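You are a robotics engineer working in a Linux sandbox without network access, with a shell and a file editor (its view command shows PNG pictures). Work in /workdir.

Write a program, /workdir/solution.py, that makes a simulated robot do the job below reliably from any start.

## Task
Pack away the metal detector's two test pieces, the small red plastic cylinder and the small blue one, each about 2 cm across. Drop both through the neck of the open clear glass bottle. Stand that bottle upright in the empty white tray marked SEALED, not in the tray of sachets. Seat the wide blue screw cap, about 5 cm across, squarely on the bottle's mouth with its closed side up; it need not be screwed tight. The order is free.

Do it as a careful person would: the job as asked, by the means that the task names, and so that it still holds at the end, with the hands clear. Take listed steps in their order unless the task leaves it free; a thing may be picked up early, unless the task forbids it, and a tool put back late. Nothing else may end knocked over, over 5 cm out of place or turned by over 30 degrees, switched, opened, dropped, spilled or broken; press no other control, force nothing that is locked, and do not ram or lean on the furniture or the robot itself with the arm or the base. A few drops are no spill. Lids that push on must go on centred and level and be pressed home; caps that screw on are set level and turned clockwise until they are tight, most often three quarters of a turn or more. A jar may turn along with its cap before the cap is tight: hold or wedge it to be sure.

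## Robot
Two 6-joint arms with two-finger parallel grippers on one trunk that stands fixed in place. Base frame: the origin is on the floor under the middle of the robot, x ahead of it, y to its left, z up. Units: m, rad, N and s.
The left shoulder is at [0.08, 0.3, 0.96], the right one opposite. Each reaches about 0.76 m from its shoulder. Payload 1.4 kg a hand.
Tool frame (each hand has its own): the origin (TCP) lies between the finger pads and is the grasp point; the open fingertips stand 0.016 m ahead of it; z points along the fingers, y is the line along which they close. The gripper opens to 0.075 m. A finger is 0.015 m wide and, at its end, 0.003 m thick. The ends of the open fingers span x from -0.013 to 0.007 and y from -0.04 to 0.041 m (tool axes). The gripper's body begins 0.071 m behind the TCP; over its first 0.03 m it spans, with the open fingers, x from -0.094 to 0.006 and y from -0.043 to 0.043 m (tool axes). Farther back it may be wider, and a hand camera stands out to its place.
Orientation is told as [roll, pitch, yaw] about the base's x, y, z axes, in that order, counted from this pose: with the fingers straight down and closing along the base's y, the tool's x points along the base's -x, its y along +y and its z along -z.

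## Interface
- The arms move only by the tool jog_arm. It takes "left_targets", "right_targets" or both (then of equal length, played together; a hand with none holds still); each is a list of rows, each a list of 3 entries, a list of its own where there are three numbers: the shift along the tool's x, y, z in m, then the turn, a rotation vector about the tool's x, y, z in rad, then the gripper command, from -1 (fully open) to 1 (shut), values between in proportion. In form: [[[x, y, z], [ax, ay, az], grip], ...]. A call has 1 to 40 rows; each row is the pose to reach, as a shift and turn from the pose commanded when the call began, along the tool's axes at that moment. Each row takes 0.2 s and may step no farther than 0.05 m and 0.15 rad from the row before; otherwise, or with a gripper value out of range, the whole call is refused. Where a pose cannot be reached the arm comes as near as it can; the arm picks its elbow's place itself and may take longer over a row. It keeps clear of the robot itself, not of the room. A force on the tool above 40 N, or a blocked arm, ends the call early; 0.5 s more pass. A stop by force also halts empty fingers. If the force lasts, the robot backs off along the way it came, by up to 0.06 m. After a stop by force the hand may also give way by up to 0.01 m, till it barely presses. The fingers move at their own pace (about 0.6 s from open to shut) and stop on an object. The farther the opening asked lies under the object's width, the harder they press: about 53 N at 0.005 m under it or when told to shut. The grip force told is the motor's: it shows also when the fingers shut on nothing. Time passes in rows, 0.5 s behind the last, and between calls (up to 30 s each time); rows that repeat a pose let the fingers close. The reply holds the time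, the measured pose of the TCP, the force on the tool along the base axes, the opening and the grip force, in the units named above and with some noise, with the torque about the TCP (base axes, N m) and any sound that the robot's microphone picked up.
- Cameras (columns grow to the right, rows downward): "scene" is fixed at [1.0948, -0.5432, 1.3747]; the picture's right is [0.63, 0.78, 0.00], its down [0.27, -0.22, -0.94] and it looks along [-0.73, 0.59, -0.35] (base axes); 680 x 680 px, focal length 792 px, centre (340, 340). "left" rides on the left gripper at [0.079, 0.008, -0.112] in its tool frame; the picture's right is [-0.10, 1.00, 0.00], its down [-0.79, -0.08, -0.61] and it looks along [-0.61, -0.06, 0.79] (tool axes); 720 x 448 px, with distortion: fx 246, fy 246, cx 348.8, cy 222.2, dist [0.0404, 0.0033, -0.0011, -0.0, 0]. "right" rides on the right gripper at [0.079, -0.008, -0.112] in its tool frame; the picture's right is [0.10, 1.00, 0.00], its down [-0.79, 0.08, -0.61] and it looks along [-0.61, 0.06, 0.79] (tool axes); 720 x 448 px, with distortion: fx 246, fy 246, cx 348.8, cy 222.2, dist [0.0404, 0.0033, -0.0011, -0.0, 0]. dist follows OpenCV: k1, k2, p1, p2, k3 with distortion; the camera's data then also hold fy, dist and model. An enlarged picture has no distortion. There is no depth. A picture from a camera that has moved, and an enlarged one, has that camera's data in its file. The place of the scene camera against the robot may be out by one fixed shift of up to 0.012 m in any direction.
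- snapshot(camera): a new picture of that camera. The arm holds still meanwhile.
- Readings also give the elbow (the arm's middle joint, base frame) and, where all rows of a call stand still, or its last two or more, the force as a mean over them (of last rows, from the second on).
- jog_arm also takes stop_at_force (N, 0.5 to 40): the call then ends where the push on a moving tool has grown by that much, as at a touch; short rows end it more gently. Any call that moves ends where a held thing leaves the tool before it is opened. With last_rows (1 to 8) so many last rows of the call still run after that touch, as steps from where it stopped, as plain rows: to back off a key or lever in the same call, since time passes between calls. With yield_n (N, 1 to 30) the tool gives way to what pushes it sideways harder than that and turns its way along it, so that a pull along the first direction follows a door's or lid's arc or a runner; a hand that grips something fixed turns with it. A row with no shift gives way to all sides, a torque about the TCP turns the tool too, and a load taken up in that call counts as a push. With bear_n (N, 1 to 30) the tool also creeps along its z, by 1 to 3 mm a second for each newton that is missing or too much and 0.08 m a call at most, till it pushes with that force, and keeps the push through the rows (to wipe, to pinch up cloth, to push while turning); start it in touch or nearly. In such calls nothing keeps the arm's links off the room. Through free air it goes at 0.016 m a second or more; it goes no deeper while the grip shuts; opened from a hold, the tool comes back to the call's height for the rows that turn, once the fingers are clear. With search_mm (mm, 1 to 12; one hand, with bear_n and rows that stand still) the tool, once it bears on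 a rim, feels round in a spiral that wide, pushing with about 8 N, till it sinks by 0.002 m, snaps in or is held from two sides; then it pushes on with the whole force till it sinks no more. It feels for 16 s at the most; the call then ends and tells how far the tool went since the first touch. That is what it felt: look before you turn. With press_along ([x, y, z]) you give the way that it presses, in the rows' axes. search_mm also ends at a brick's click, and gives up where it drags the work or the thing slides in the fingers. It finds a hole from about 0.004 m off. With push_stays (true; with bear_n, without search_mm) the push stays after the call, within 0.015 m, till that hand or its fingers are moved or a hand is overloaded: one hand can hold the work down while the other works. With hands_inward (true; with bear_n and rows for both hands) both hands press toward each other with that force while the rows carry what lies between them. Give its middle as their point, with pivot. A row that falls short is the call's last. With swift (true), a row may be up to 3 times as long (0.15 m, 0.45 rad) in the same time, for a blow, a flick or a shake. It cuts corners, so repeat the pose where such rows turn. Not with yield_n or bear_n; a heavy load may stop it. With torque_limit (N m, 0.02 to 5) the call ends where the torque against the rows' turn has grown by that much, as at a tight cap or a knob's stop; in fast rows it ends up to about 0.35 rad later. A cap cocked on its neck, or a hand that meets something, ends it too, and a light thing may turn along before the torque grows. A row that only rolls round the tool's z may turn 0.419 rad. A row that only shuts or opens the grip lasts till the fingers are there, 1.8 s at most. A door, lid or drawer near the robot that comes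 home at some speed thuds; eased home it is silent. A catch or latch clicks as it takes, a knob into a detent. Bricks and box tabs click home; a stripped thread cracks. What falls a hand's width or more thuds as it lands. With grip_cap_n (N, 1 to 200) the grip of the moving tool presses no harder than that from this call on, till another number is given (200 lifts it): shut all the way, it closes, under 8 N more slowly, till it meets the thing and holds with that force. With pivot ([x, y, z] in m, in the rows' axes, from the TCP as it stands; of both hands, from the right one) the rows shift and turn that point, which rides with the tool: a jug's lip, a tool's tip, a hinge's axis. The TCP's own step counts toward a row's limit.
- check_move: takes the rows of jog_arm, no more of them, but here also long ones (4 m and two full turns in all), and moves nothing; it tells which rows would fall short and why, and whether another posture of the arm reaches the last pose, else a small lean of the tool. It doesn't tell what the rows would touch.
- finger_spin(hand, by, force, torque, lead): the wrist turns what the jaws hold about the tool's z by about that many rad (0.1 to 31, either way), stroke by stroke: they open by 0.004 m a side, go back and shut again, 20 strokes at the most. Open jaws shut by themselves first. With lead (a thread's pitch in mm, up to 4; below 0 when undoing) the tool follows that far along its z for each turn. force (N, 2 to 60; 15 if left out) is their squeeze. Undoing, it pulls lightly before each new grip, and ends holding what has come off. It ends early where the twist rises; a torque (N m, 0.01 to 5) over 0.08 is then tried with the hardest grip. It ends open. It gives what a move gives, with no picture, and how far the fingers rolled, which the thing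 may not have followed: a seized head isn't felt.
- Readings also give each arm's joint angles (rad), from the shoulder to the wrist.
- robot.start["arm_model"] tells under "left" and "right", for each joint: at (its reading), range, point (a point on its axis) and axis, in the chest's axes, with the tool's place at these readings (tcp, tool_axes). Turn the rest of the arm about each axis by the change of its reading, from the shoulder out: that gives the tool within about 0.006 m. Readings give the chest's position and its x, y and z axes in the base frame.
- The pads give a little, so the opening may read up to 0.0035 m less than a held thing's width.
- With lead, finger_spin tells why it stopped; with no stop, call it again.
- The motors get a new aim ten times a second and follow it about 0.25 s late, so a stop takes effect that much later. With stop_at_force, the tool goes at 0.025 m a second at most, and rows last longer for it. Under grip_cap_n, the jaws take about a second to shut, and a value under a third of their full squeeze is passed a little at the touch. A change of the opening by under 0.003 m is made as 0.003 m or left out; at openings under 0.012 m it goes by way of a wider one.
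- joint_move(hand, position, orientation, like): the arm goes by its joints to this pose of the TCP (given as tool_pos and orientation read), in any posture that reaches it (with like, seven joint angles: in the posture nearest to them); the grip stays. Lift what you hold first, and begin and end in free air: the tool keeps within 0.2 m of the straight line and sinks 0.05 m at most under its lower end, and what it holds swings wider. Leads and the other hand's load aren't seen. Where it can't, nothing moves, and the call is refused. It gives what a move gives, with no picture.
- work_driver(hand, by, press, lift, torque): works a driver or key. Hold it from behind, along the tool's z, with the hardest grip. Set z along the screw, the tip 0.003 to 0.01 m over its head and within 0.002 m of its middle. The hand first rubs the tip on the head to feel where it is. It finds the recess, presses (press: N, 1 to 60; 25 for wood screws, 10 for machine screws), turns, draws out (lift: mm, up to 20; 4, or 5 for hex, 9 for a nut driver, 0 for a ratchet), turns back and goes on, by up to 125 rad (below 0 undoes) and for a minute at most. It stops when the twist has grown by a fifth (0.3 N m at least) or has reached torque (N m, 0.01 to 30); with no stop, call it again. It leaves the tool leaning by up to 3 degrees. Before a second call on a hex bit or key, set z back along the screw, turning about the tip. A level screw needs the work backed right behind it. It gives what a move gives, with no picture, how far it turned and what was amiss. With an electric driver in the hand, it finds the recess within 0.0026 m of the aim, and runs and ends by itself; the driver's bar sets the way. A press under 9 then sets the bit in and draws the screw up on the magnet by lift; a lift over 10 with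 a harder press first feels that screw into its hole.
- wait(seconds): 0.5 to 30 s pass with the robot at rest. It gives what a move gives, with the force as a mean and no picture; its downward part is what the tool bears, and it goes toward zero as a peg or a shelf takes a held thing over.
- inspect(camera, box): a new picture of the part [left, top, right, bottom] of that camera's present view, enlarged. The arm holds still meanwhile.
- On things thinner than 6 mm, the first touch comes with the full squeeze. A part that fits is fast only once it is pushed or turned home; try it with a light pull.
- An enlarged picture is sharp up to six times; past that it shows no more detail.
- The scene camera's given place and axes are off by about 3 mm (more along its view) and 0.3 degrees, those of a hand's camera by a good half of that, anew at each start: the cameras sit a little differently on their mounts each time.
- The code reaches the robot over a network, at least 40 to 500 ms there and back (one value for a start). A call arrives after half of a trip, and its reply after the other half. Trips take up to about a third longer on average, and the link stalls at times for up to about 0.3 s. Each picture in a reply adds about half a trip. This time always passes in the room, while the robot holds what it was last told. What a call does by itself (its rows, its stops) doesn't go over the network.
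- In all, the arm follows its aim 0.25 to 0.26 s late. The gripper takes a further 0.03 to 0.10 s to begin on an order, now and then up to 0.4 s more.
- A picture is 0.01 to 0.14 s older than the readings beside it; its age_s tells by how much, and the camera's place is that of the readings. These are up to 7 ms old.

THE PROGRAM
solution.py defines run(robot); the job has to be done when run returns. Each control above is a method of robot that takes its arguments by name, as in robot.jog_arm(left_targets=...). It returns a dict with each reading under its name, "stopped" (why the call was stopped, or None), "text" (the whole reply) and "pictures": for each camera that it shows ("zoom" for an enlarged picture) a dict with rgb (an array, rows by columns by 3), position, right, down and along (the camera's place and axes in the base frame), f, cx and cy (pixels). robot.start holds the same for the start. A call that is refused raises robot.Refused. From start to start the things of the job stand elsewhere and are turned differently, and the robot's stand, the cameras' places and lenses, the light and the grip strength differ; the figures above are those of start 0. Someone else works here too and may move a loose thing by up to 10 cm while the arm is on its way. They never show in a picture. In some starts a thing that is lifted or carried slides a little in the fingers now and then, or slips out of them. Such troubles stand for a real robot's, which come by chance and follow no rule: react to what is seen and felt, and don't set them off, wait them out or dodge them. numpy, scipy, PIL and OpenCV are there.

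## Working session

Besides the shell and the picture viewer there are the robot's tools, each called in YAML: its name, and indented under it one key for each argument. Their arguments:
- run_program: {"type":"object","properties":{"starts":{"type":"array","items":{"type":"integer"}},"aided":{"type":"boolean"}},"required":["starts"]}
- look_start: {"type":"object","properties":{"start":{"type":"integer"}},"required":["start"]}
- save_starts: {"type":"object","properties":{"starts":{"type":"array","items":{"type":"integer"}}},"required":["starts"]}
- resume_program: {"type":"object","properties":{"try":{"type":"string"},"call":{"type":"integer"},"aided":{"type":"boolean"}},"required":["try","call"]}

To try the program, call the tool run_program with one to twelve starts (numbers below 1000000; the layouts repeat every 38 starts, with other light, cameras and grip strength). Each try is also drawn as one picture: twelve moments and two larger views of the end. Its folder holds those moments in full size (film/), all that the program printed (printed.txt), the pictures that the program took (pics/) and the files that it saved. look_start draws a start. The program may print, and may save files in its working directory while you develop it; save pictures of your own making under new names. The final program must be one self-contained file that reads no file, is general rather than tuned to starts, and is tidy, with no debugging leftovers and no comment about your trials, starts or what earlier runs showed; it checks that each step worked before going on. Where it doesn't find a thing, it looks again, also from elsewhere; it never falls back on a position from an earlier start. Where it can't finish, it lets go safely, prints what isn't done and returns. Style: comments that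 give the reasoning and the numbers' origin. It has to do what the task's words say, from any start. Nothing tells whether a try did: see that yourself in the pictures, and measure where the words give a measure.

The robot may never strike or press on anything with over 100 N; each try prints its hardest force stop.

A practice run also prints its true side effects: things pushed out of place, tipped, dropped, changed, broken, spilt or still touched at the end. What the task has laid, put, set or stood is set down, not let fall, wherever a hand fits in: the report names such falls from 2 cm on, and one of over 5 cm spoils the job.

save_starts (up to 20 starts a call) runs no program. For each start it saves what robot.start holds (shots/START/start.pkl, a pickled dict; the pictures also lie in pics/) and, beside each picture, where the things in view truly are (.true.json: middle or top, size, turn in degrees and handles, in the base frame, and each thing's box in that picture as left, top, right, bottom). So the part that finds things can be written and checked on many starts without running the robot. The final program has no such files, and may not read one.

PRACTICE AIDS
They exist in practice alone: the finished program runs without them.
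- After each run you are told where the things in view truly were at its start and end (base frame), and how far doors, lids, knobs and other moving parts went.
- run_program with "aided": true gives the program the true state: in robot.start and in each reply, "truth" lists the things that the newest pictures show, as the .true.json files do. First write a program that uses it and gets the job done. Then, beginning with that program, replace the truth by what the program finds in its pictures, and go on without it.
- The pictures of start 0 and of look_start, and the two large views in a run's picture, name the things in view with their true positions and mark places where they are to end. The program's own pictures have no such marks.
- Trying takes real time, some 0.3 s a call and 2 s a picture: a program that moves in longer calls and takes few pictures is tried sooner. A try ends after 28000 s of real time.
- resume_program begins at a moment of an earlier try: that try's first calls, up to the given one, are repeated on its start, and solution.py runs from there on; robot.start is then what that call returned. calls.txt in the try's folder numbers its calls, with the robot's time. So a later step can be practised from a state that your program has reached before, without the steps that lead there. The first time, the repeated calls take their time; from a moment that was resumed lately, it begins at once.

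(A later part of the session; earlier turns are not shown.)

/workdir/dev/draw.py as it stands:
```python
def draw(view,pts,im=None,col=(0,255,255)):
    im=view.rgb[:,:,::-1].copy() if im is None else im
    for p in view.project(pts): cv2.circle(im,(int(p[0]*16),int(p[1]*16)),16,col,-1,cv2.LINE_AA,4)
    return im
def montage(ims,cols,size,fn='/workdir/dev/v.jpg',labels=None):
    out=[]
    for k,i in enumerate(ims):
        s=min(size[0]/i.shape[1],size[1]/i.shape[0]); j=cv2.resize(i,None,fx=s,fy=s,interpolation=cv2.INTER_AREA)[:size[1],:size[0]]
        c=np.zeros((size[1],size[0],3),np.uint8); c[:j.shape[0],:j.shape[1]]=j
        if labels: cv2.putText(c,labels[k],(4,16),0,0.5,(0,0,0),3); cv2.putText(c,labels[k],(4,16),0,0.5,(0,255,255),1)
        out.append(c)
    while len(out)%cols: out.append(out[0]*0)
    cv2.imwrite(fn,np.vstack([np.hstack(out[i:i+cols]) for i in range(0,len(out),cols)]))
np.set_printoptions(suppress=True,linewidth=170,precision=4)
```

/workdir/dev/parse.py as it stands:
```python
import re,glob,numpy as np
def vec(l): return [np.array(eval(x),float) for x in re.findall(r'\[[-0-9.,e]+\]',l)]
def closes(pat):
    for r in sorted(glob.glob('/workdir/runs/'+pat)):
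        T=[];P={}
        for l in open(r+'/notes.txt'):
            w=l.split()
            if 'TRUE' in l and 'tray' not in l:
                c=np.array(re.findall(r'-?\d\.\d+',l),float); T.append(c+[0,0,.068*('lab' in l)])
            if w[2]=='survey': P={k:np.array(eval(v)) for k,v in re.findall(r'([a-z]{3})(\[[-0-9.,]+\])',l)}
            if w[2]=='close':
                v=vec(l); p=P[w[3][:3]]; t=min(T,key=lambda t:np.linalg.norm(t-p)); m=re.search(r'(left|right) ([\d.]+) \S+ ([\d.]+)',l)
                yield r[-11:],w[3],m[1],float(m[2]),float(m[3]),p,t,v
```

```bash
cd /workdir && cat src/f_job.py
```

```text
# ---------------------------------------------------------------- surveying

# Poses from which the left hand overlooks the table (TCP, yaw, tilt, roll); the right one's mirror them. Rolled
# on its side, a hand looks steeply down, so that the glass stands out against the bare table.
LOOKOUTS = (((0.32, 0.25, 1.32), -0.17, 62 * DEG, 2.15), ((0.44, 0.17, 1.26), 0.0, 52 * DEG, 1.8),
            ((0.36, 0.23, 1.13), -0.35, 38 * DEG, 0.0))
PIECES = ("red piece", "blue piece")
# Least quality of a fit. A clear cylinder gives about 0.9 and a clear bottle 0.6; clutter half as much.
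SURE, LIKELY, BOTTLE_LIKELY = 0.8, 0.55, 0.42


def standing_height(name):
    return TABLE + SHAPES[name][-1][1]


def sight(camera, name, height, free_axis=False):
    """A cylinder at about this height, as one camera sees it; or None."""
    for guess in cylinder_candidates(camera.view, name, height):
        fit = seek_cylinder(camera.enlarge(guess, 0.04), name, guess, free_axis=free_axis)
        if fit.quality > LIKELY and abs(fit.centre[2] - height) < 0.03:
            return fit
    return None


def register(sightings):
    """Shift the cameras so that they agree on the things that stand on the table ({camera: {name: centre}}).

    A thing's size gives its distance, and so the camera's true height; level, the cameras meet at their mean.
    """
    sightings = {camera: seen for camera, seen in sightings.items() if seen}
    moves = {camera: np.zeros(3) for camera in sightings}
    for _ in range(5 if sightings else 0):
        places = {name: np.mean([seen[name] + moves[camera] for camera, seen in sightings.items() if name in seen], 0)
                  for name in set().union(*sightings.values())}
        moves = {camera: np.median([places[name] * LEVEL + standing_height(name) * UP - centre
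                                    for name, centre in seen.items()], 0) for camera, seen in sightings.items()}
        common = np.mean([camera.shift + move for camera, move in moves.items()], 0) * LEVEL
        moves = {camera: move - common for camera, move in moves.items()}
    return moves


def find_bottle(cameras):
    """The mouth of the upright bottle, confirmed in an enlarged picture; or None."""
    for guess in bottle_candidates([camera.view for camera in cameras]):
        for camera in sorted(cameras, key=lambda camera: unit(guess - camera.view.eye)[2]):  # steepest view first
            if camera.view.sees(guess):
                fit = seek_mouth(camera.enlarge(guess - 0.015 * UP, 0.05), guess, 0.015, 0.015)
                note('bottle', camera.name, guess, fit)  #DEV
                if fit.quality > BOTTLE_LIKELY and abs(fit.centre[2] - guess[2]) < 0.015:
                    return (fit.centre + guess) / 2
    return None


def shows_inside(camera, name, bottom):
    """Whether a piece's colour shows through the glass round this point, 25 mm over the bottle's foot."""
    if not camera.view.sees(bottom):
        return False
    view = camera.enlarge(bottom, 0.06)
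    space = view.project(bottom + np.vstack([ring(BODY, height, 24)[0] for height in (-0.022, 0.025)]))
    inside = cv2.fillConvexPoly(np.zeros(view.open.shape, np.uint8), cv2.convexHull(space.astype(np.int32)), 1)
    area = (colour_mask(view, name) & (inside > 0)).sum() / view.scale(bottom) ** 2
    note('inside', name, camera.name, area / (0.024 * 0.022))  #DEV
    return area > 0.2 * 0.024 * 0.022  # the label or the other piece may hide most of it


# ---------------------------------------------------------------- the job

class Job:
    def __init__(self, robot):
        self.hands = [Hand(robot, side) for side in ("left", "right")]
        self.cameras = self.hands + [Camera(robot, "scene")]
        self.posts = {}  # the lookout at which a hand stands
        self.post_shifts = {}  # a hand's shift at each lookout
        self.released, self.packed = set(), set()  # things let go over the mouth; things seen in their place
        self.layout = None

    def unfold(self):
        """The hands start at the table's height just before its edge: draw them back, then up."""
        for hand in self.hands:
            x, y, z = hand.pose()[0]
            hand.move((np.array([min(x, 0.33), y, z + 0.05]), attitude(0, 0.05)),
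                      (np.array([0.32, y, 1.02]), attitude(0, 0.35)),
                      (np.array([0.36, y, 1.12]), attitude(0, 45 * DEG)))

    def go_to_lookout(self, hand, post):
        if self.posts.get(hand) != post:
            (x, y, z), yaw, tilt, roll = LOOKOUTS[post]
            side = np.sign(hand.base[1])
            pose = np.array([x, side * y, z]), attitude(side * yaw, tilt, side * roll)
            hand.gap, hand.droop = WIDEST, 0.0
            hand.play(between(hand.aim, pose, 0.03), slack=0.008)
            hand.anchor()
            hand.shift = self.post_shifts.get((hand, post), hand.shift)
            self.posts[hand] = post

    def survey(self):
        """Find everything; what one pair of lookouts does not show is sought from the next."""
        for post in range(len(LOOKOUTS)):
            missing = self.survey_from(post)
            note('survey', post, missing, self.layout and self.layout.places, [c.shift for c in self.cameras])  #DEV
            if not missing:
                return
        raise Setback("cannot find the " + " or the ".join(missing))

    def survey_from(self, post):
        for hand in self.hands:
            self.go_to_lookout(hand, post)
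        views = [camera.look() for camera in self.cameras]
        wanted = [name for name in SHAPES if name not in self.packed]
        fits = {camera: {name: fit for name in wanted if (fit := sight(camera, name, standing_height(name)))}
                for camera in self.cameras}
        note('.sights', [{n: f.quality for n, f in seen.items()} for seen in fits.values()])  #DEV
        moves = register({camera: {name: fit.centre for name, fit in seen.items()
                                   if fit.quality > SURE and name not in self.released}
                          for camera, seen in fits.items()})
        for camera, move in moves.items():
            camera.correct(move)
            self.post_shifts[camera, post] = camera.shift
            fits[camera] = {name: fit._replace(centre=fit.centre + move) for name, fit in fits[camera].items()}
        places = {}
        for name in wanted:
            if seen := [own[name] for own in fits.values() if name in own]:
                places[name] = best_of(seen).centre.copy()

        sealed, sachets = find_trays(views)
        if sealed is None:
            return ["empty tray"]
        for name, place in places.items():
            place[2] = standing_height(name) + TRAY_FLOOR * (sealed.outside(place) < 0)
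        cap = self.cap_on_bottle() if "cap" in self.released and "cap" not in places else None
        mouth = cap.centre.copy() if cap else find_bottle(self.cameras)
        if mouth is None:
            return ["bottle"]
        mouth[2] = TABLE + BOTTLE_HEIGHT + TRAY_FLOOR * (sealed.outside(mouth) < 0)
        if cap:
            # Seated, the cap's middle is 3 mm under the rim. Caught on the rim, it is 13 mm over it, or leans.
            note('cap', cap, mouth)  #DEV
            if cap.centre[2] < mouth[2] + 0.003 and lean(cap.axis) < 6 * DEG:
                self.packed.add("cap")
            else:
                places["cap"] = cap.centre
        for name in self.released.intersection(PIECES) - self.packed:
            bottom = mouth + (0.025 - BOTTLE_HEIGHT) * UP
            # Through the glass a piece's distance is unsure, but a line of sight that passes the bottle is not.
            if all(length(np.cross(unit(own[name].centre - camera.view.eye), bottom - own[name].centre)) < BODY + 0.005
                   for camera, own in fits.items() if name in own):
                places.pop(name, None)
                if any(shows_inside(camera, name, bottom) for camera in self.cameras):
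                    self.packed.add(name)
        self.layout = Layout(self.hands, {**places, "bottle": mouth}, sealed, sachets)
        return [name for name in SHAPES if name not in places and name not in self.packed]

    def cap_on_bottle(self):
        fits = [fit for camera in self.cameras if (fit := sight(camera, "cap", TABLE + BOTTLE_HEIGHT, True))]
        if not fits:
            return None
        fits = [fit for fit in fits if fit.quality > best_of(fits).quality - 0.15]
        return Fit(*(np.median(values, 0) for values in zip(*fits)))

    def pick(self, name, transfer):
        hand, grip, place = transfer.hand, GRIPS[name], self.layout.places[name]
        for other in self.hands:
            if other is not hand:
                self.go_to_lookout(other, 0)  # only this one leaves the whole table to the working arm
        self.posts.pop(hand, None)
        old = hand.twist  #DEV
        hand.gap, hand.shift = grip.gap, np.zeros(3)  # the shift found at the lookout holds only in that posture
        target = hand, grip_point(name, place, transfer.tilt), transfer.pick_yaw, transfer.tilt
        over, look, _, _ = way_down(*target)
        hand.move(over)
        hand.move(look, look, step=0.02)
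        # Seen from close by, in nearly the posture of the grip, the thing shows the arm's error, and whether it is
        # still there.
        hand.look()
        if name == "bottle":
            fit = seek_mouth(hand.enlarge(place - 0.012 * UP, 0.05), place, 0.018, 0.02)
        else:
            fit = seek_cylinder(hand.enlarge(place, 0.045), name, place)
        note('close', name, hand.name, transfer.tilt / DEG, (fit.centre - place) * 1e3, fit.quality, 'twist', rotvec(old) / DEG, rotvec(hand.twist) / DEG)  #DEV
        if fit.quality < (BOTTLE_LIKELY if name == "bottle" else LIKELY) or length(fit.centre - place) > 0.025:
            raise Setback(f"the {name} is not where it was")
        hand.correct(place - fit.centre)
        _, _, near, at = way_down(*target)
        hand.settle(*near, across=0.002)
        hand.settle(*at, across=0.0015, height=0.002)
        opening = hand.set_gap(0, grip_cap_n=grip.force)
        note('grip', name, opening, (hand.pose()[0] - at[0]) * 1e3, hand.shift * 1e3)  #DEV
        if not -0.006 < opening - grip.width < 0.003:  # the pads give by up to 3.5 mm
            hand.set_gap(grip.gap)
            raise Setback(f"the fingers did not close on the {name}")
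        tcp, tool = hand.pose()
        hand.droop, hand.load = grip.droop, (place - tcp) @ tool * [1, 0, 1]  # the fingers centre it
        self.rise(hand)

    def rise(self, hand):
        """Up to travel height, by the way that leads down to where the hand is."""
        tcp, tool = hand.pose()
        if tcp[2] < TRAVEL - 0.01:
            fingers = tool[:, 2]
            way = way_down(hand, tcp, np.arctan2(fingers[1], fingers[0]), lean(fingers), hand.holds())
            hand.move(way[2], step=0.01)
            hand.move(way[1], way[0], step=0.02)

    def carry(self, name, transfer):
        """To travel height over the goal. Returns the way down from there."""
        hand, facing = transfer.hand, (transfer.goal_yaw, transfer.tilt)
        way = way_down(hand, transfer.goal - attitude(*facing) @ hand.load, *facing, laden=True)
        if hand.holds():
            hand.move(way[0], step=0.02)
        if not hand.holds():
            raise Setback(f"the {name} slipped out of the fingers")
        return way

    def set_down(self, name, transfer):
        hand = transfer.hand
        _, look, near, (tcp, tool) = self.carry(name, transfer)
        hand.move(look, near, (tcp + 0.022 * UP, tool), step=0.01)
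        # The arm's height is known to about 5 mm; the thing touches down on the way to 8 mm under its place.
        if hand.lower(hand.pose()[0][2] - tcp[2] + 0.008) > 0.028:
            raise Setback(f"the {name} came down on something")
        hand.set_gap(GRIPS[name].gap)
        self.rise(hand)

    def stand_in_tray(self, transfer):
        """Before the bottle goes down, the other cameras make sure that the tray is still under it."""
        self.carry("bottle", transfer)
        views = [camera.look() for camera in self.cameras if camera is not transfer.hand]
        tray = find_trays(views)[0]
        note('tray', tray and (tray.centre, self.layout.sealed_tray.centre))  #DEV
        if tray and tray.outside(transfer.goal) > -TRAY_RIM - BODY - 0.008:
            self.layout.sealed_tray = self.layout.trays[0] = tray
            transfer = self.layout.redirect("bottle", transfer, self.layout.tray_spots())
            if transfer.cost == np.inf:
                raise Setback("the tray has been moved out of this hand's reach")
        self.set_down("bottle", transfer)

    def sight_together(self, name, hand, mouth, doubt):
        """The held thing and the mouth in one picture of the hand's camera. Between the two, neither the arm's
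        errors nor a slide in the fingers matter."""
        tcp, tool = hand.pose()
        if not hand.holds():
            raise Setback(f"the {name} slipped out of the fingers")
        view = hand.enlarge((tcp + mouth) / 2 - 0.005 * UP, 0.04 + doubt)
        view.open[:] = True  # the thing hangs out of the fingers toward the camera
        held = seek_cylinder(view, name, tcp + tool @ hand.load, free_axis=True)
        hide_cylinder(view, name, held.centre, held.axis)
        rim = seek_mouth(view, mouth, 0.8 * doubt, doubt)
        note('both', name, (held.centre - SHAPES[name][-1][1] * held.axis - rim.centre) @ turn([0, 0, hand.bearing(tcp)]) * 1e3, held.axis[:2], held.quality, rim.quality, (rim.centre - mouth) * 1e3, (held.centre - tcp) @ tool * 1e3, view=view, fits=(held, rim))  #DEV
        if held.quality < LIKELY or length(held.centre - tcp) > 0.03:
            raise Setback(f"cannot make out the {name} in the fingers")
        if rim.quality < BOTTLE_LIKELY - 0.07:  # part of the rim is hidden
            raise Setback("the bottle is not where it was")
        hand.load = (held.centre - tcp) @ tool
        return held, rim.centre

    def line_up(self, name, transfer, tolerance):
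        """Bring the held thing level and just over the mouth, and yield its foot's height over the rim.

        Asked again, it lifts the thing and lines it up anew, a little farther or nearer: the distance along the
        line of sight is what a picture tells least well, to about a millimetre.
        """
        hand, mouth = transfer.hand, self.layout.places["bottle"]
        tcp, tool = self.carry(name, transfer)[-1]
        aim, axes = hand.as_reading(tcp + 0.022 * UP, tool)
        hand.come_down((aim, axes))
        hand.look()
        nudges = [0.001 * k * heading(transfer.goal_yaw) for k in (0, 1, -1, 0, 2, -2)]
        radius, half = np.max(SHAPES[name], 0)
        for attempt in range(20):
            held, mouth = self.sight_together(name, hand, mouth, 0.008 if attempt else 0.02)
            foot, sight_line = held.centre - half * held.axis, hand.view.eye - held.centre
            # So high that the camera sees the rim's whole width under the thing's near edge.
            hover = (0.005 + radius * max(sight_line[2] + half, 0) / length(sight_line[:2])) * UP
            miss = foot - mouth - hover - nudges[0]
            if length(miss[:2]) < tolerance and -0.003 < miss[2] < 0.005 and lean(held.axis) < 4 * DEG:
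                witness(self, name, hand, held, mouth)  #DEV
                yield (foot - mouth)[2]
                nudges.pop(0)
                if not nudges:
                    raise Setback(f"the {name} catches on the rim")
                miss = foot - mouth - hover - nudges[0]
            if lean(held.axis) > 1.5 * DEG:
                righting, lever = swing(held.axis, UP), foot - hand.pose()[0]
                aim, axes = aim + lever - righting @ lever, righting @ axes
            # Of a miss under 1.5 mm, about half is the arm's scatter, which is not to be chased.
            aim = aim - miss + np.clip(miss / 2, -0.00075, 0.00075) * (length(miss) < 0.004)
            hand.come_down((aim, axes))
        raise Setback(f"cannot line the {name} up with the mouth")

    def drop_in(self, name, transfer):
        """A piece has 3.5 mm of play in the neck. It is let go with its foot at the rim: the fingers don't fit in."""
        hand = transfer.hand
        hand.lower(next(self.line_up(name, transfer, 0.0012)))
        self.released.add(name)
        hand.set_gap(GRIPS[name].width + 0.01)
        self.rise(hand)

    def seat_cap(self, transfer):
        """The cap has 1.5 mm of play on the neck, and is home with its foot 16 mm under the rim. If it stops more
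        than half of that short, it is lifted off again."""
        hand = transfer.hand
        for height in self.line_up("cap", transfer, 0.0008):
            if hand.lower(height + 0.016) < 0.008:
                break
        self.released.add("cap")
        hand.set_gap(GRIPS["cap"].gap)
        self.rise(hand)

    def recover(self, name, transfer):
        """After a setback: stand what is still held on a free part of the table, and get clear."""
        hand, source = transfer.hand, self.layout.places[name]
        self.rise(hand)
        if hand.holds():
            back = self.layout.redirect(name, transfer, self.layout.free_spots(name))
            if back.cost == np.inf:
                back = transfer._replace(goal=source, goal_yaw=transfer.pick_yaw)
            self.set_down(name, back)

    def next_things(self):
        """The bottle goes first: it can only be held by its neck, which the cap covers."""
        if "cap" in self.packed:
            return []
        if not self.layout.bottle_in_tray():
            return ["bottle"]
        return [name for name in PIECES if name not in self.packed] or ["cap"]

    def work(self):
        self.unfold()
        self.survey()
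        for _ in range(16):  # four things, each perhaps handed over, and as many tries again
            plans = [(*self.layout.plan(name), name) for name in self.next_things()]
            if not plans:
                return
            transfer, final, name = min(plans, key=lambda plan: plan[0].cost)
            note('plan', name, final, transfer.cost, transfer.goal)  #DEV
            if transfer.cost == np.inf:
                raise Setback(f"neither hand can get at the {name} and take it to its place")
            try:
                self.pick(name, transfer)
                if not final:
                    self.set_down(name, transfer)
                elif name == "bottle":
                    self.stand_in_tray(transfer)
                elif name == "cap":
                    self.seat_cap(transfer)
                else:
                    self.drop_in(name, transfer)
            except Setback as setback:
                print(f"Trying again: {setback}.")
                note('setback', str(setback))  #DEV
                self.recover(name, transfer)
            self.survey()

    def undone(self):
        steps = [f"the {name} is not in the bottle" for name in PIECES if name not in self.packed]
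        if not (self.layout and self.layout.bottle_in_tray()):
            steps.append("the bottle is not in the SEALED tray")
        return steps + ["the cap is not seated"] * ("cap" not in self.packed)


def run(robot):
    job = Job(robot)
    try:
        job.work()
    except (Setback, robot.Refused) as trouble:
        print(f"Giving up: {trouble}.")
    print("Not done: " + "; ".join(job.undone()) + "." if job.undone() else "Done.")
```

```bash
cd /workdir && cat build.sh dev/devlog.py dev/ed.py dev/show.sh dev/plantest.py dev/drift.py; ls runs | tail -30
```

```text
#!/bin/sh
# build.sh [final]
cd /workdir
if [ "$1" = final ]; then cat src/*.py | grep -v '#DEV' > solution.py; else cat src/*.py dev/devlog.py $1 > solution.py; fi
python3 -c "import ast;ast.parse(open('solution.py').read())"

import pickle, traceback
np.set_printoptions(suppress=True,linewidth=200,precision=3)
LOG=[]; STATE={'calls':0,'t':0,'truth':{}}
def vd(v):
    d=dict(v.__dict__); d['open']=v.open.copy(); return d
def fmt(x):
    if isinstance(x,(float,np.floating)): return '%.3f'%x
    if isinstance(x,np.ndarray): return str(x.round(1 if np.abs(x).max()>1.5 else 4 if x.ndim==0 else 3).tolist()).replace(' ','')
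    if isinstance(x,(list,tuple)): return '('+' '.join(map(fmt,x))+')'
    if isinstance(x,dict): return ' '.join(k[:3]+fmt(v) for k,v in x.items())
    return str(x)
def note(tag,*a,view=None,fits=None):
    open('notes.txt','a').write('%d t%.0f %s %s\n'%(STATE['calls'],STATE['t'],tag,' '.join(map(fmt,a))))
    if view is not None: LOG.append((tag,STATE['calls'],a[0],vd(view),[tuple(f) for f in fits or []]))
class Spy:
    def __init__(s,r): s.r=r; s.start=r.start; s.Refused=r.Refused
    def __getattr__(s,k):
        def f(**kw):
            r=getattr(s.r,k)(**kw); STATE['calls']+=1; STATE['t']=r.get('time',STATE['t'])
            ex=[l for l in r['text'].split('\n') if not l.startswith(('left_','right_','chest','time')) and 'joints allow' not in l]
            if ex and k=='jog_arm': note('TEXT',ex)
            if k=='snapshot':
              for t in r.get('truth',[]):
                if t['name'] in('test piece','cap','lab bottle','tray'):
                    key=(t['name'],tuple(t['centre']),t['tilt'])
                    if key not in STATE['truth']: STATE['truth'][key]=1; note('  TRUE',*key)
            return r
        return f
_run=run
def run(robot):
    try: _run(Spy(robot))
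    except Exception: print(traceback.format_exc()[-1500:])
    pickle.dump(LOG,open('log.pkl','wb'))
def witness(job,name,hand,held,mouth):
    if name!='cap': return
    v=job.cameras[2].enlarge(mouth,.06)
    h=seek_cylinder(v,'cap',held.centre,held.axis); hide_cylinder(v,'cap',h.centre,h.axis)
    g=mouth+h.centre-held.centre; m=seek_mouth(v,g,0.001,0.005)
    side=unit(np.cross(UP,h.centre-v.eye)); d=(unit(m.centre-v.eye)*length(g-v.eye)+v.eye-g); k=side@heading(hand.bearing(mouth))
    note('witness',hand.name,h.quality,m.quality,'k',k,'mouth farther by',d@side*1e3/k,'tilt',lean(hand.pose()[1][:,2])/DEG,view=v,fits=(h,m))
def sub(p,a,b,new):
    p='/workdir/src/'+p+'.py'; s=open(p).read(); i=s.index(a); j=s.index(b,i) if b else len(s); open(p,'w').write(s[:i]+new+s[j:])
def rep(p,a,b):
    p='/workdir/src/'+p+'.py'; s=open(p).read(); assert s.count(a)==1,(a,s.count(a)); open(p,'w').write(s.replace(a,b))
#!/bin/sh
# show.sh run-prefix pattern
for d in /workdir/runs/$1*; do echo "== $(basename $d)"; grep -v '^[0-9]* t[0-9]* \.' $d/notes.txt | grep -E "${2:-.}" | cut -c1-${3:-170}; done
exec(open('/workdir/dev/lib.py').read())
sys.path.insert(0,'dev'); from summ import truth
s_=open('dev/old_arm.py').read(); exec(s_[s_.index('class Kinematics'):s_.index('class Camera')])
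class R: pass
r=R(); r.start=pickle.load(open('shots/0/start.pkl','rb'))
hands=[Hand(r,s) for s in('left','right')]; K={h:Kinematics(r.start,h.name) for h in hands}
def layout(s):
    T=truth(s); P={}; names=['red piece','blue piece']; tr={}
    for t in T:
        c=np.array(t['centre']) if 'centre' in t else 0
        if t['name']=='test piece': P[names.pop()]=c
        if t['name']=='cap': P['cap']=c
        if t['name']=='lab bottle': P['bottle']=c+.068*UP
        if t['name']=='tray':
            size=SEALED_TRAY if t['size'][0]<.25 else SACHET_TRAY; tr[size]=Tray(size,c+size[2]/2*UP,t['yaw']*DEG)
    return Layout(hands,P,{},tr.get(SEALED_TRAY),tr.get(SACHET_TRAY))

def sim(L):
    o=[]
    for k in range(12):
        names=['bottle'] if not L.bottle_in_tray() else [n for n in L.places if 'piece' in n] or [n for n in L.places if n=='cap']
        if not names: return o
        (t,final),n=min(((L.plan(n),n) for n in names),key=lambda x:x[0][0].cost)
        if t is NO_WAY and not L.picks(n,L.places[n]): (n,t),final=L.make_room(n),False; o.append('ROOM')
        src=L.places[n]
        if t.hand is None: return o+[n+' FAIL %s r%.3f'%(src[:2].round(2),np.hypot(src[0]-.06,abs(src[1])-.3))]
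        o.append('%s%s %s t%d%s c%.1f'%(n[:3],'' if final else '*',t.hand.name[0],t.slant[0],'r%d'%t.slant[1] if t.slant[1] else '',t.cost))
        if t.slant[0]==88: L.lying.pop(n)
        elif n in L.lying: L.lying[n]=unit(t.goal_tool[:,2]*LEVEL)
        if final and n!='bottle': del L.places[n]
        else: L.places[n]=t.goal
    return o+['LOOP FAIL']
if __name__=='__main__':
 for s in range(20):
    t0=time.time(); print(s,' | '.join(sim(layout(s))),'%.1fs'%(time.time()-t0))
exec(open('/workdir/dev/parse.py').read()); import sys
np.set_printoptions(precision=1,suppress=True,linewidth=200)
for r in sorted(sum((glob.glob('/workdir/runs/'+p) for p in sys.argv[1:]),[])):
    on=False
    for l in open(r+'/notes.txt'):
        w=l.split()
        if w[2]=='.':
            v=vec(l); a=np.arctan2(v[0][1]-(.3 if w[3]=='l' else -.3),v[0][0]-.06); R=np.array([[np.cos(a),np.sin(a)],[-np.sin(a),np.cos(a)]]); lag=R@v[1][:2]
            if on: S.append(lag-l0)
        if w[2]=='both': m=vec(l)[0]
        if w[2]=='witness': on=True; S=[]; l0=lag; ww=float(w[11])
        if w[2]=='lower' and on:
            on=False; S=np.array(S)[:4]; print(r[-7:],m,'w%.1f'%ww,'x',S[:,0],'y',S[:,1],'FAIL' if float(w[-1])>8 else '')
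018_start0
018_start5
019_start5
020_start14
021_start0
021_start10
021_start16
021_start19
022_start1
022_start19
022_start3
022_start4
022_start6
022_start7
023_start11
023_start19
023_start3
023_start7
023_start8
023_start9
024_start12
024_start13
024_start14
024_start15
024_start17
024_start18
024_start40
024_start43
024_start57
024_start95
```

View /workdir/start0/pics/000_scene.png

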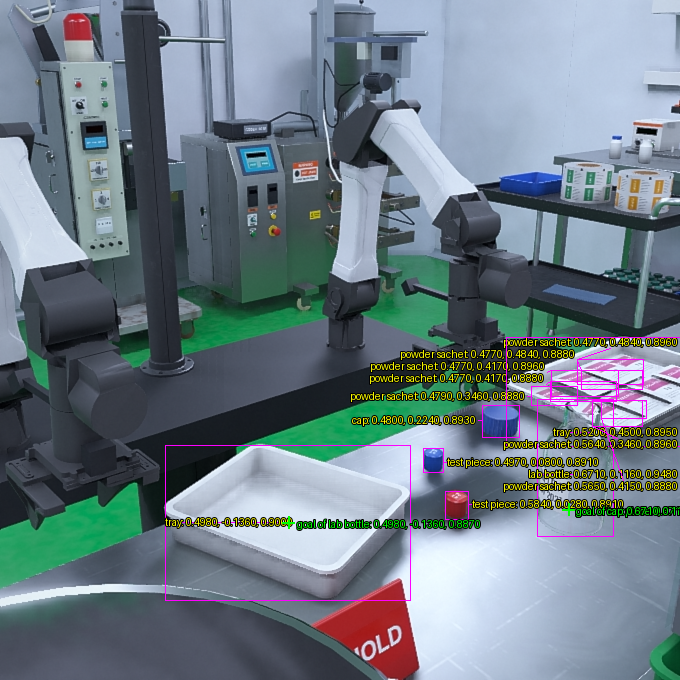

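```bash
cd /workdir && cat dev/lib.py; dev/show.sh 024_start18 . 200 | tail -60; python3 dev/drift.py '023*' '024*'
```

```text
import pickle,time,glob,sys,os,json
for f in sorted(glob.glob('/workdir/src/*.py'))+['/workdir/dev/draw.py']: exec(compile(open(f).read(),f,'exec'))
def mk(d):
    v=View.__new__(View); v.__dict__.update(d); v.open=v.open.copy(); return v
def last(start): return sorted(glob.glob(f'/workdir/runs/*_start{start}'))[-1]
def load(run): return pickle.load(open(run+'/log.pkl','rb'))
def note(*a,**k): pass
7 t15   TRUE test piece (0.498 -0.153 0.891) 0
7 t15   TRUE lab bottle (0.646 0.005 0.948) 0
7 t15   TRUE test piece (0.522 -0.070 0.891) 0
7 t15   TRUE tray (0.560 -0.305 0.900) 0
7 t15   TRUE cap (0.530 0.025 0.893) 0
20 t15 trayq 0.626 [0.56,-0.308,0.92]
20 t15 trayq 0.306 [0.568,0.4,0.91]
21 t15 bottle left [0.644,0.004,1.018] ([0.647,0.003,1.017] [0.0,0.0,1.0] 0.740)
21 t15 survey 0 () red[0.521,-0.073,0.891] blu[0.496,-0.152,0.891] cap[0.531,0.025,0.893] bot[0.645,0.004,1.016] ([0.001,-0.005,-0.001] [-0.003,0.004,0.0] [0.001,0.001,-0.013])
21 t15 plan bottle True 0.001 [0.56,-0.308,1.02]
25 t30 close bottle right 60.000 [-0.3,3.8,0.7] 0.543 twist [0.1,1.0,-3.7] [0.3,1.9,-3.2]
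30 t38 grip bottle 0.0365 [-0.497,0.502,-1.273] [0.3,-3.8,-0.7]
34 t45   TRUE lab bottle (0.549 -0.303 1.036) 4
35 t45   TRUE lab bottle (0.549 -0.303 1.037) 4
35 t45 trayq 0.625 [0.56,-0.308,0.92]
35 t45 trayq 0.351 [0.568,0.4,0.91]
35 t45 tray ([0.56,-0.308,0.92] [0.56,-0.308,0.92])
49 t62 lower [-24.6,-25.0,-24.0,-24.1,-23.9,-22.9,-22.6,-22.5,-18.7,-13.9,-9.5,-4.7,-0.1] 5.898
55 t71   TRUE lab bottle (0.557 -0.302 0.952) 0
68 t71 trayq 0.679 [0.56,-0.308,0.92]
68 t71 trayq 0.339 [0.568,0.4,0.91]
69 t71 bottle right [0.556,-0.304,1.018] ([0.557,-0.304,1.021] [0.0,0.0,1.0] 0.540)
69 t71 survey 0 () red[0.52,-0.072,0.891] blu[0.496,-0.151,0.891] cap[0.531,0.026,0.893] bot[0.556,-0.304,1.02] ([0.001,-0.004,-0.001] [-0.002,0.002,0.001] [0.001,0.001,-0.013])
69 t71 plan red piece True 0.125 [0.556,-0.304,1.039]
73 t88 close red piece right 47.000 [2.2,6.5,-1.9] 0.913 twist [0.1,1.2,-3.5] [0.2,1.6,-3.2]
78 t95 grip red piece 0.0225 [1.6,0.5,1.2] [-2.2,-6.5,1.9]
83 t105   TRUE test piece (0.557 -0.297 1.054) 2
84 t105 both red piece [-0.7,5.7,22.7] [0.011,-0.0] 0.923 0.634 [0.8,-4.4,-0.3] [8.4,0.6,5.2]
86 t109 both red piece [0.3,-0.2,8.9] [-0.0,0.001] 0.914 0.623 [-0.205,-0.164,0.013] [8.5,-0.1,5.2]
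88 t111 lower [-6.3,-5.7,-6.1] -0.870
89 t112 TEXT (heard: thud)
94 t120   TRUE test piece (0.548 -0.294 0.900) 0
110 t120 trayq 0.673 [0.56,-0.308,0.92]
110 t120 trayq 0.313 [0.568,0.404,0.91]
111 t120 bottle right [0.556,-0.304,1.018] ([0.556,-0.305,1.024] [0.0,0.0,1.0] 0.543)
111 t120 survey 0 () red[0.552,-0.276,0.895] blu[0.496,-0.152,0.891] cap[0.53,0.025,0.893] bot[0.556,-0.305,1.02] ([0.001,-0.004,-0.002] [-0.002,0.001,0.004] [0.001,0.003,-0.013])
111 t120 plan blue piece True 0.226 [0.556,-0.305,1.039]
115 t142 close blue piece right 47.000 [3.4,2.4,-1.8] 0.950 twist [0.1,1.2,-3.5] [0.2,1.4,-3.6]
120 t150 grip blue piece 0.0227 [0.497,-0.093,0.208] [-3.4,-2.4,1.8]
125 t159   TRUE test piece (0.558 -0.300 1.054) 2
126 t159 both blue piece [0.5,1.9,22.1] [-0.003,-0.001] 0.944 0.647 [0.152,0.014,-0.19] [7.1,0.7,6.2]
128 t163 both blue piece [0.5,-0.6,8.4] [0.01,-0.02] 0.857 0.638 [-0.475,0.234,0.125] [6.9,0.6,5.5]
130 t165 lower [-6.6,-6.2,-6.5] -1.212
131 t166 TEXT (heard: thud)
136 t174   TRUE test piece (0.562 -0.315 0.900) 90
150 t174 trayq 0.659 [0.56,-0.308,0.92]
150 t174 trayq 0.325 [0.572,0.404,0.91]
151 t174 bottle right [0.556,-0.304,1.018] ([0.556,-0.305,1.024] [0.0,0.0,1.0] 0.533)
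152 t174 inside blue piece left 0.000
153 t174 inside blue piece right 1.165
153 t174 survey 0 () red[0.425,0.444,0.891] cap[0.53,0.025,0.893] bot[0.556,-0.305,1.02] ([0.0,-0.002,0.001] [-0.002,0.001,0.003] [0.002,0.001,-0.013])
153 t174 plan red piece False 1.625 [0.425,-0.0,0.891]
156 t193   TRUE tray (0.570 0.400 0.895) 0
157 t193 close red piece left 42.000 [31.0,-12.9,36.6] 0.159 twist [2.8,1.4,1.6] [3.2,1.5,0.4]
157 t193 setback the red piece is not where it was
172 t202 trayq 0.681 [0.56,-0.308,0.92]
172 t202 trayq 0.329 [0.572,0.322,0.91]
173 t202 bottle right [0.556,-0.304,1.018] ([0.556,-0.305,1.024] [0.0,0.0,1.0] 0.532)
173 t202 survey 0 () red[0.557,-0.271,0.895] cap[0.53,0.025,0.893] bot[0.556,-0.305,1.02] ([0.001,-0.002,0.001] [-0.002,0.001,0.003] [0.002,0.0,-0.013])
173 t202 plan red piece True inf None
start11 [ 0.5  0.5 10.6] w1.4 x [-0.5 -0.3  0.2 -0.1] y [ 0.1  0.2 -0.4 -0.2] 
start19 [ 0.6 -0.2  9.9] w0.3 x [-0.2  0.1 -0.6  0.2] y [-0.2 -0.1 -0.   0. ] 
_start3 [ 0.4  0.4 11.4] w1.4 x [-0.8 -0.3 -0.2 -0.1] y [ 0.  -0.4 -0.4 -0.3] 
_start7 [-0.5 -0.1 11.2] w0.0 x [ 0.1  0.2 -0.1  0.1] y [-0.   0.7  0.2  0.4] 
_start8 [-0.1 -0.1 12.8] w-0.1 x [ 0.3 -0.6 -0.6 -0.7] y [ 0.4  0.1  0.  -0.1] 
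_start9 [ 0.4 -0.3 13. ] w0.5 x [0.9 0.4 1.2 2.4] y [-0.7  0.4 -0.8 -0.9] FAIL
_start9 [ 0.5 -0.4  7.2] w-0.2 x [ 0.5 -0.1  0.2 -0.1] y [-0.3  0.   0.1  0. ] 
start12 [0.2 0.5 5.7] w-0.5 x [0.2 1.7 1.2] y [-0.4 -0.3 -0. ] FAIL
start12 [0.4 0.3 5.5] w-0.7 x [-0.2  1.4  3.4] y [0.1 0.4 0. ] FAIL
start12 [-0.7 -0.2  4.8] w-0.8 x [ 0.2  0.3 -0.1  0.5] y [-0.1 -0.2 -0.1  0. ] 
start13 [ 0.7  0.  10.4] w0.4 x [0.7 0.  1.1 1.7] y [-0.3 -0.2 -0.2 -0.2] FAIL
start13 [0.7 0.4 9.5] w0.6 x [0.4 0.2 0.5 0.4] y [-0.3 -0.   0.3  0.3] 
start14 [ 0.6 -0.3 12.5] w0.8 x [-0.6 -1.2 -1.  -0.6] y [-0.2 -0.1  1.2  0.4] 
start15 [-0.2  0.6 11.2] w1.0 x [ 0.2 -0.1 -0.4  0.6] y [ 0.1 -0.7 -0.9 -1.1] 
start17 [0.6 0.5 9.8] w1.2 x [0.1 0.6 0.7 0. ] y [ 0.2 -0.1 -0.5  0. ] 
start40 [ 0.6 -0.6 12.3] w-1.5 x [0.6 0.7 1.5 5.1] y [-0.1 -0.2 -0.1 -0. ] FAIL
start40 [ 1.  -0.6 11.4] w-1.5 x [ 0.5 -0.1  1.4  5.6] y [-0.1  0.1  0.4  0.6] FAIL
start40 [-1.6 -0.2 13.6] w-1.5 x [0.3 1.1 1.2 1.2] y [-0.2 -0.2 -0.4  0.3] 
start43 [ 0.  -0.5 15.2] w0.7 x [-0.1 -1.6 -1.5 -0.9] y [1.2 0.9 0.3 0.5] FAIL
start43 [ 1.1  0.  14.8] w0.8 x [-0.3 -0.6 -0.6 -0.2] y [ 0.2 -0.2 -0.2 -0.4] 
start95 [ 0.5 -0.2  7.8] w0.6 x [0.4 0.4 0.6 0.6] y [0.2 0.4 0.5 0.9] 
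```

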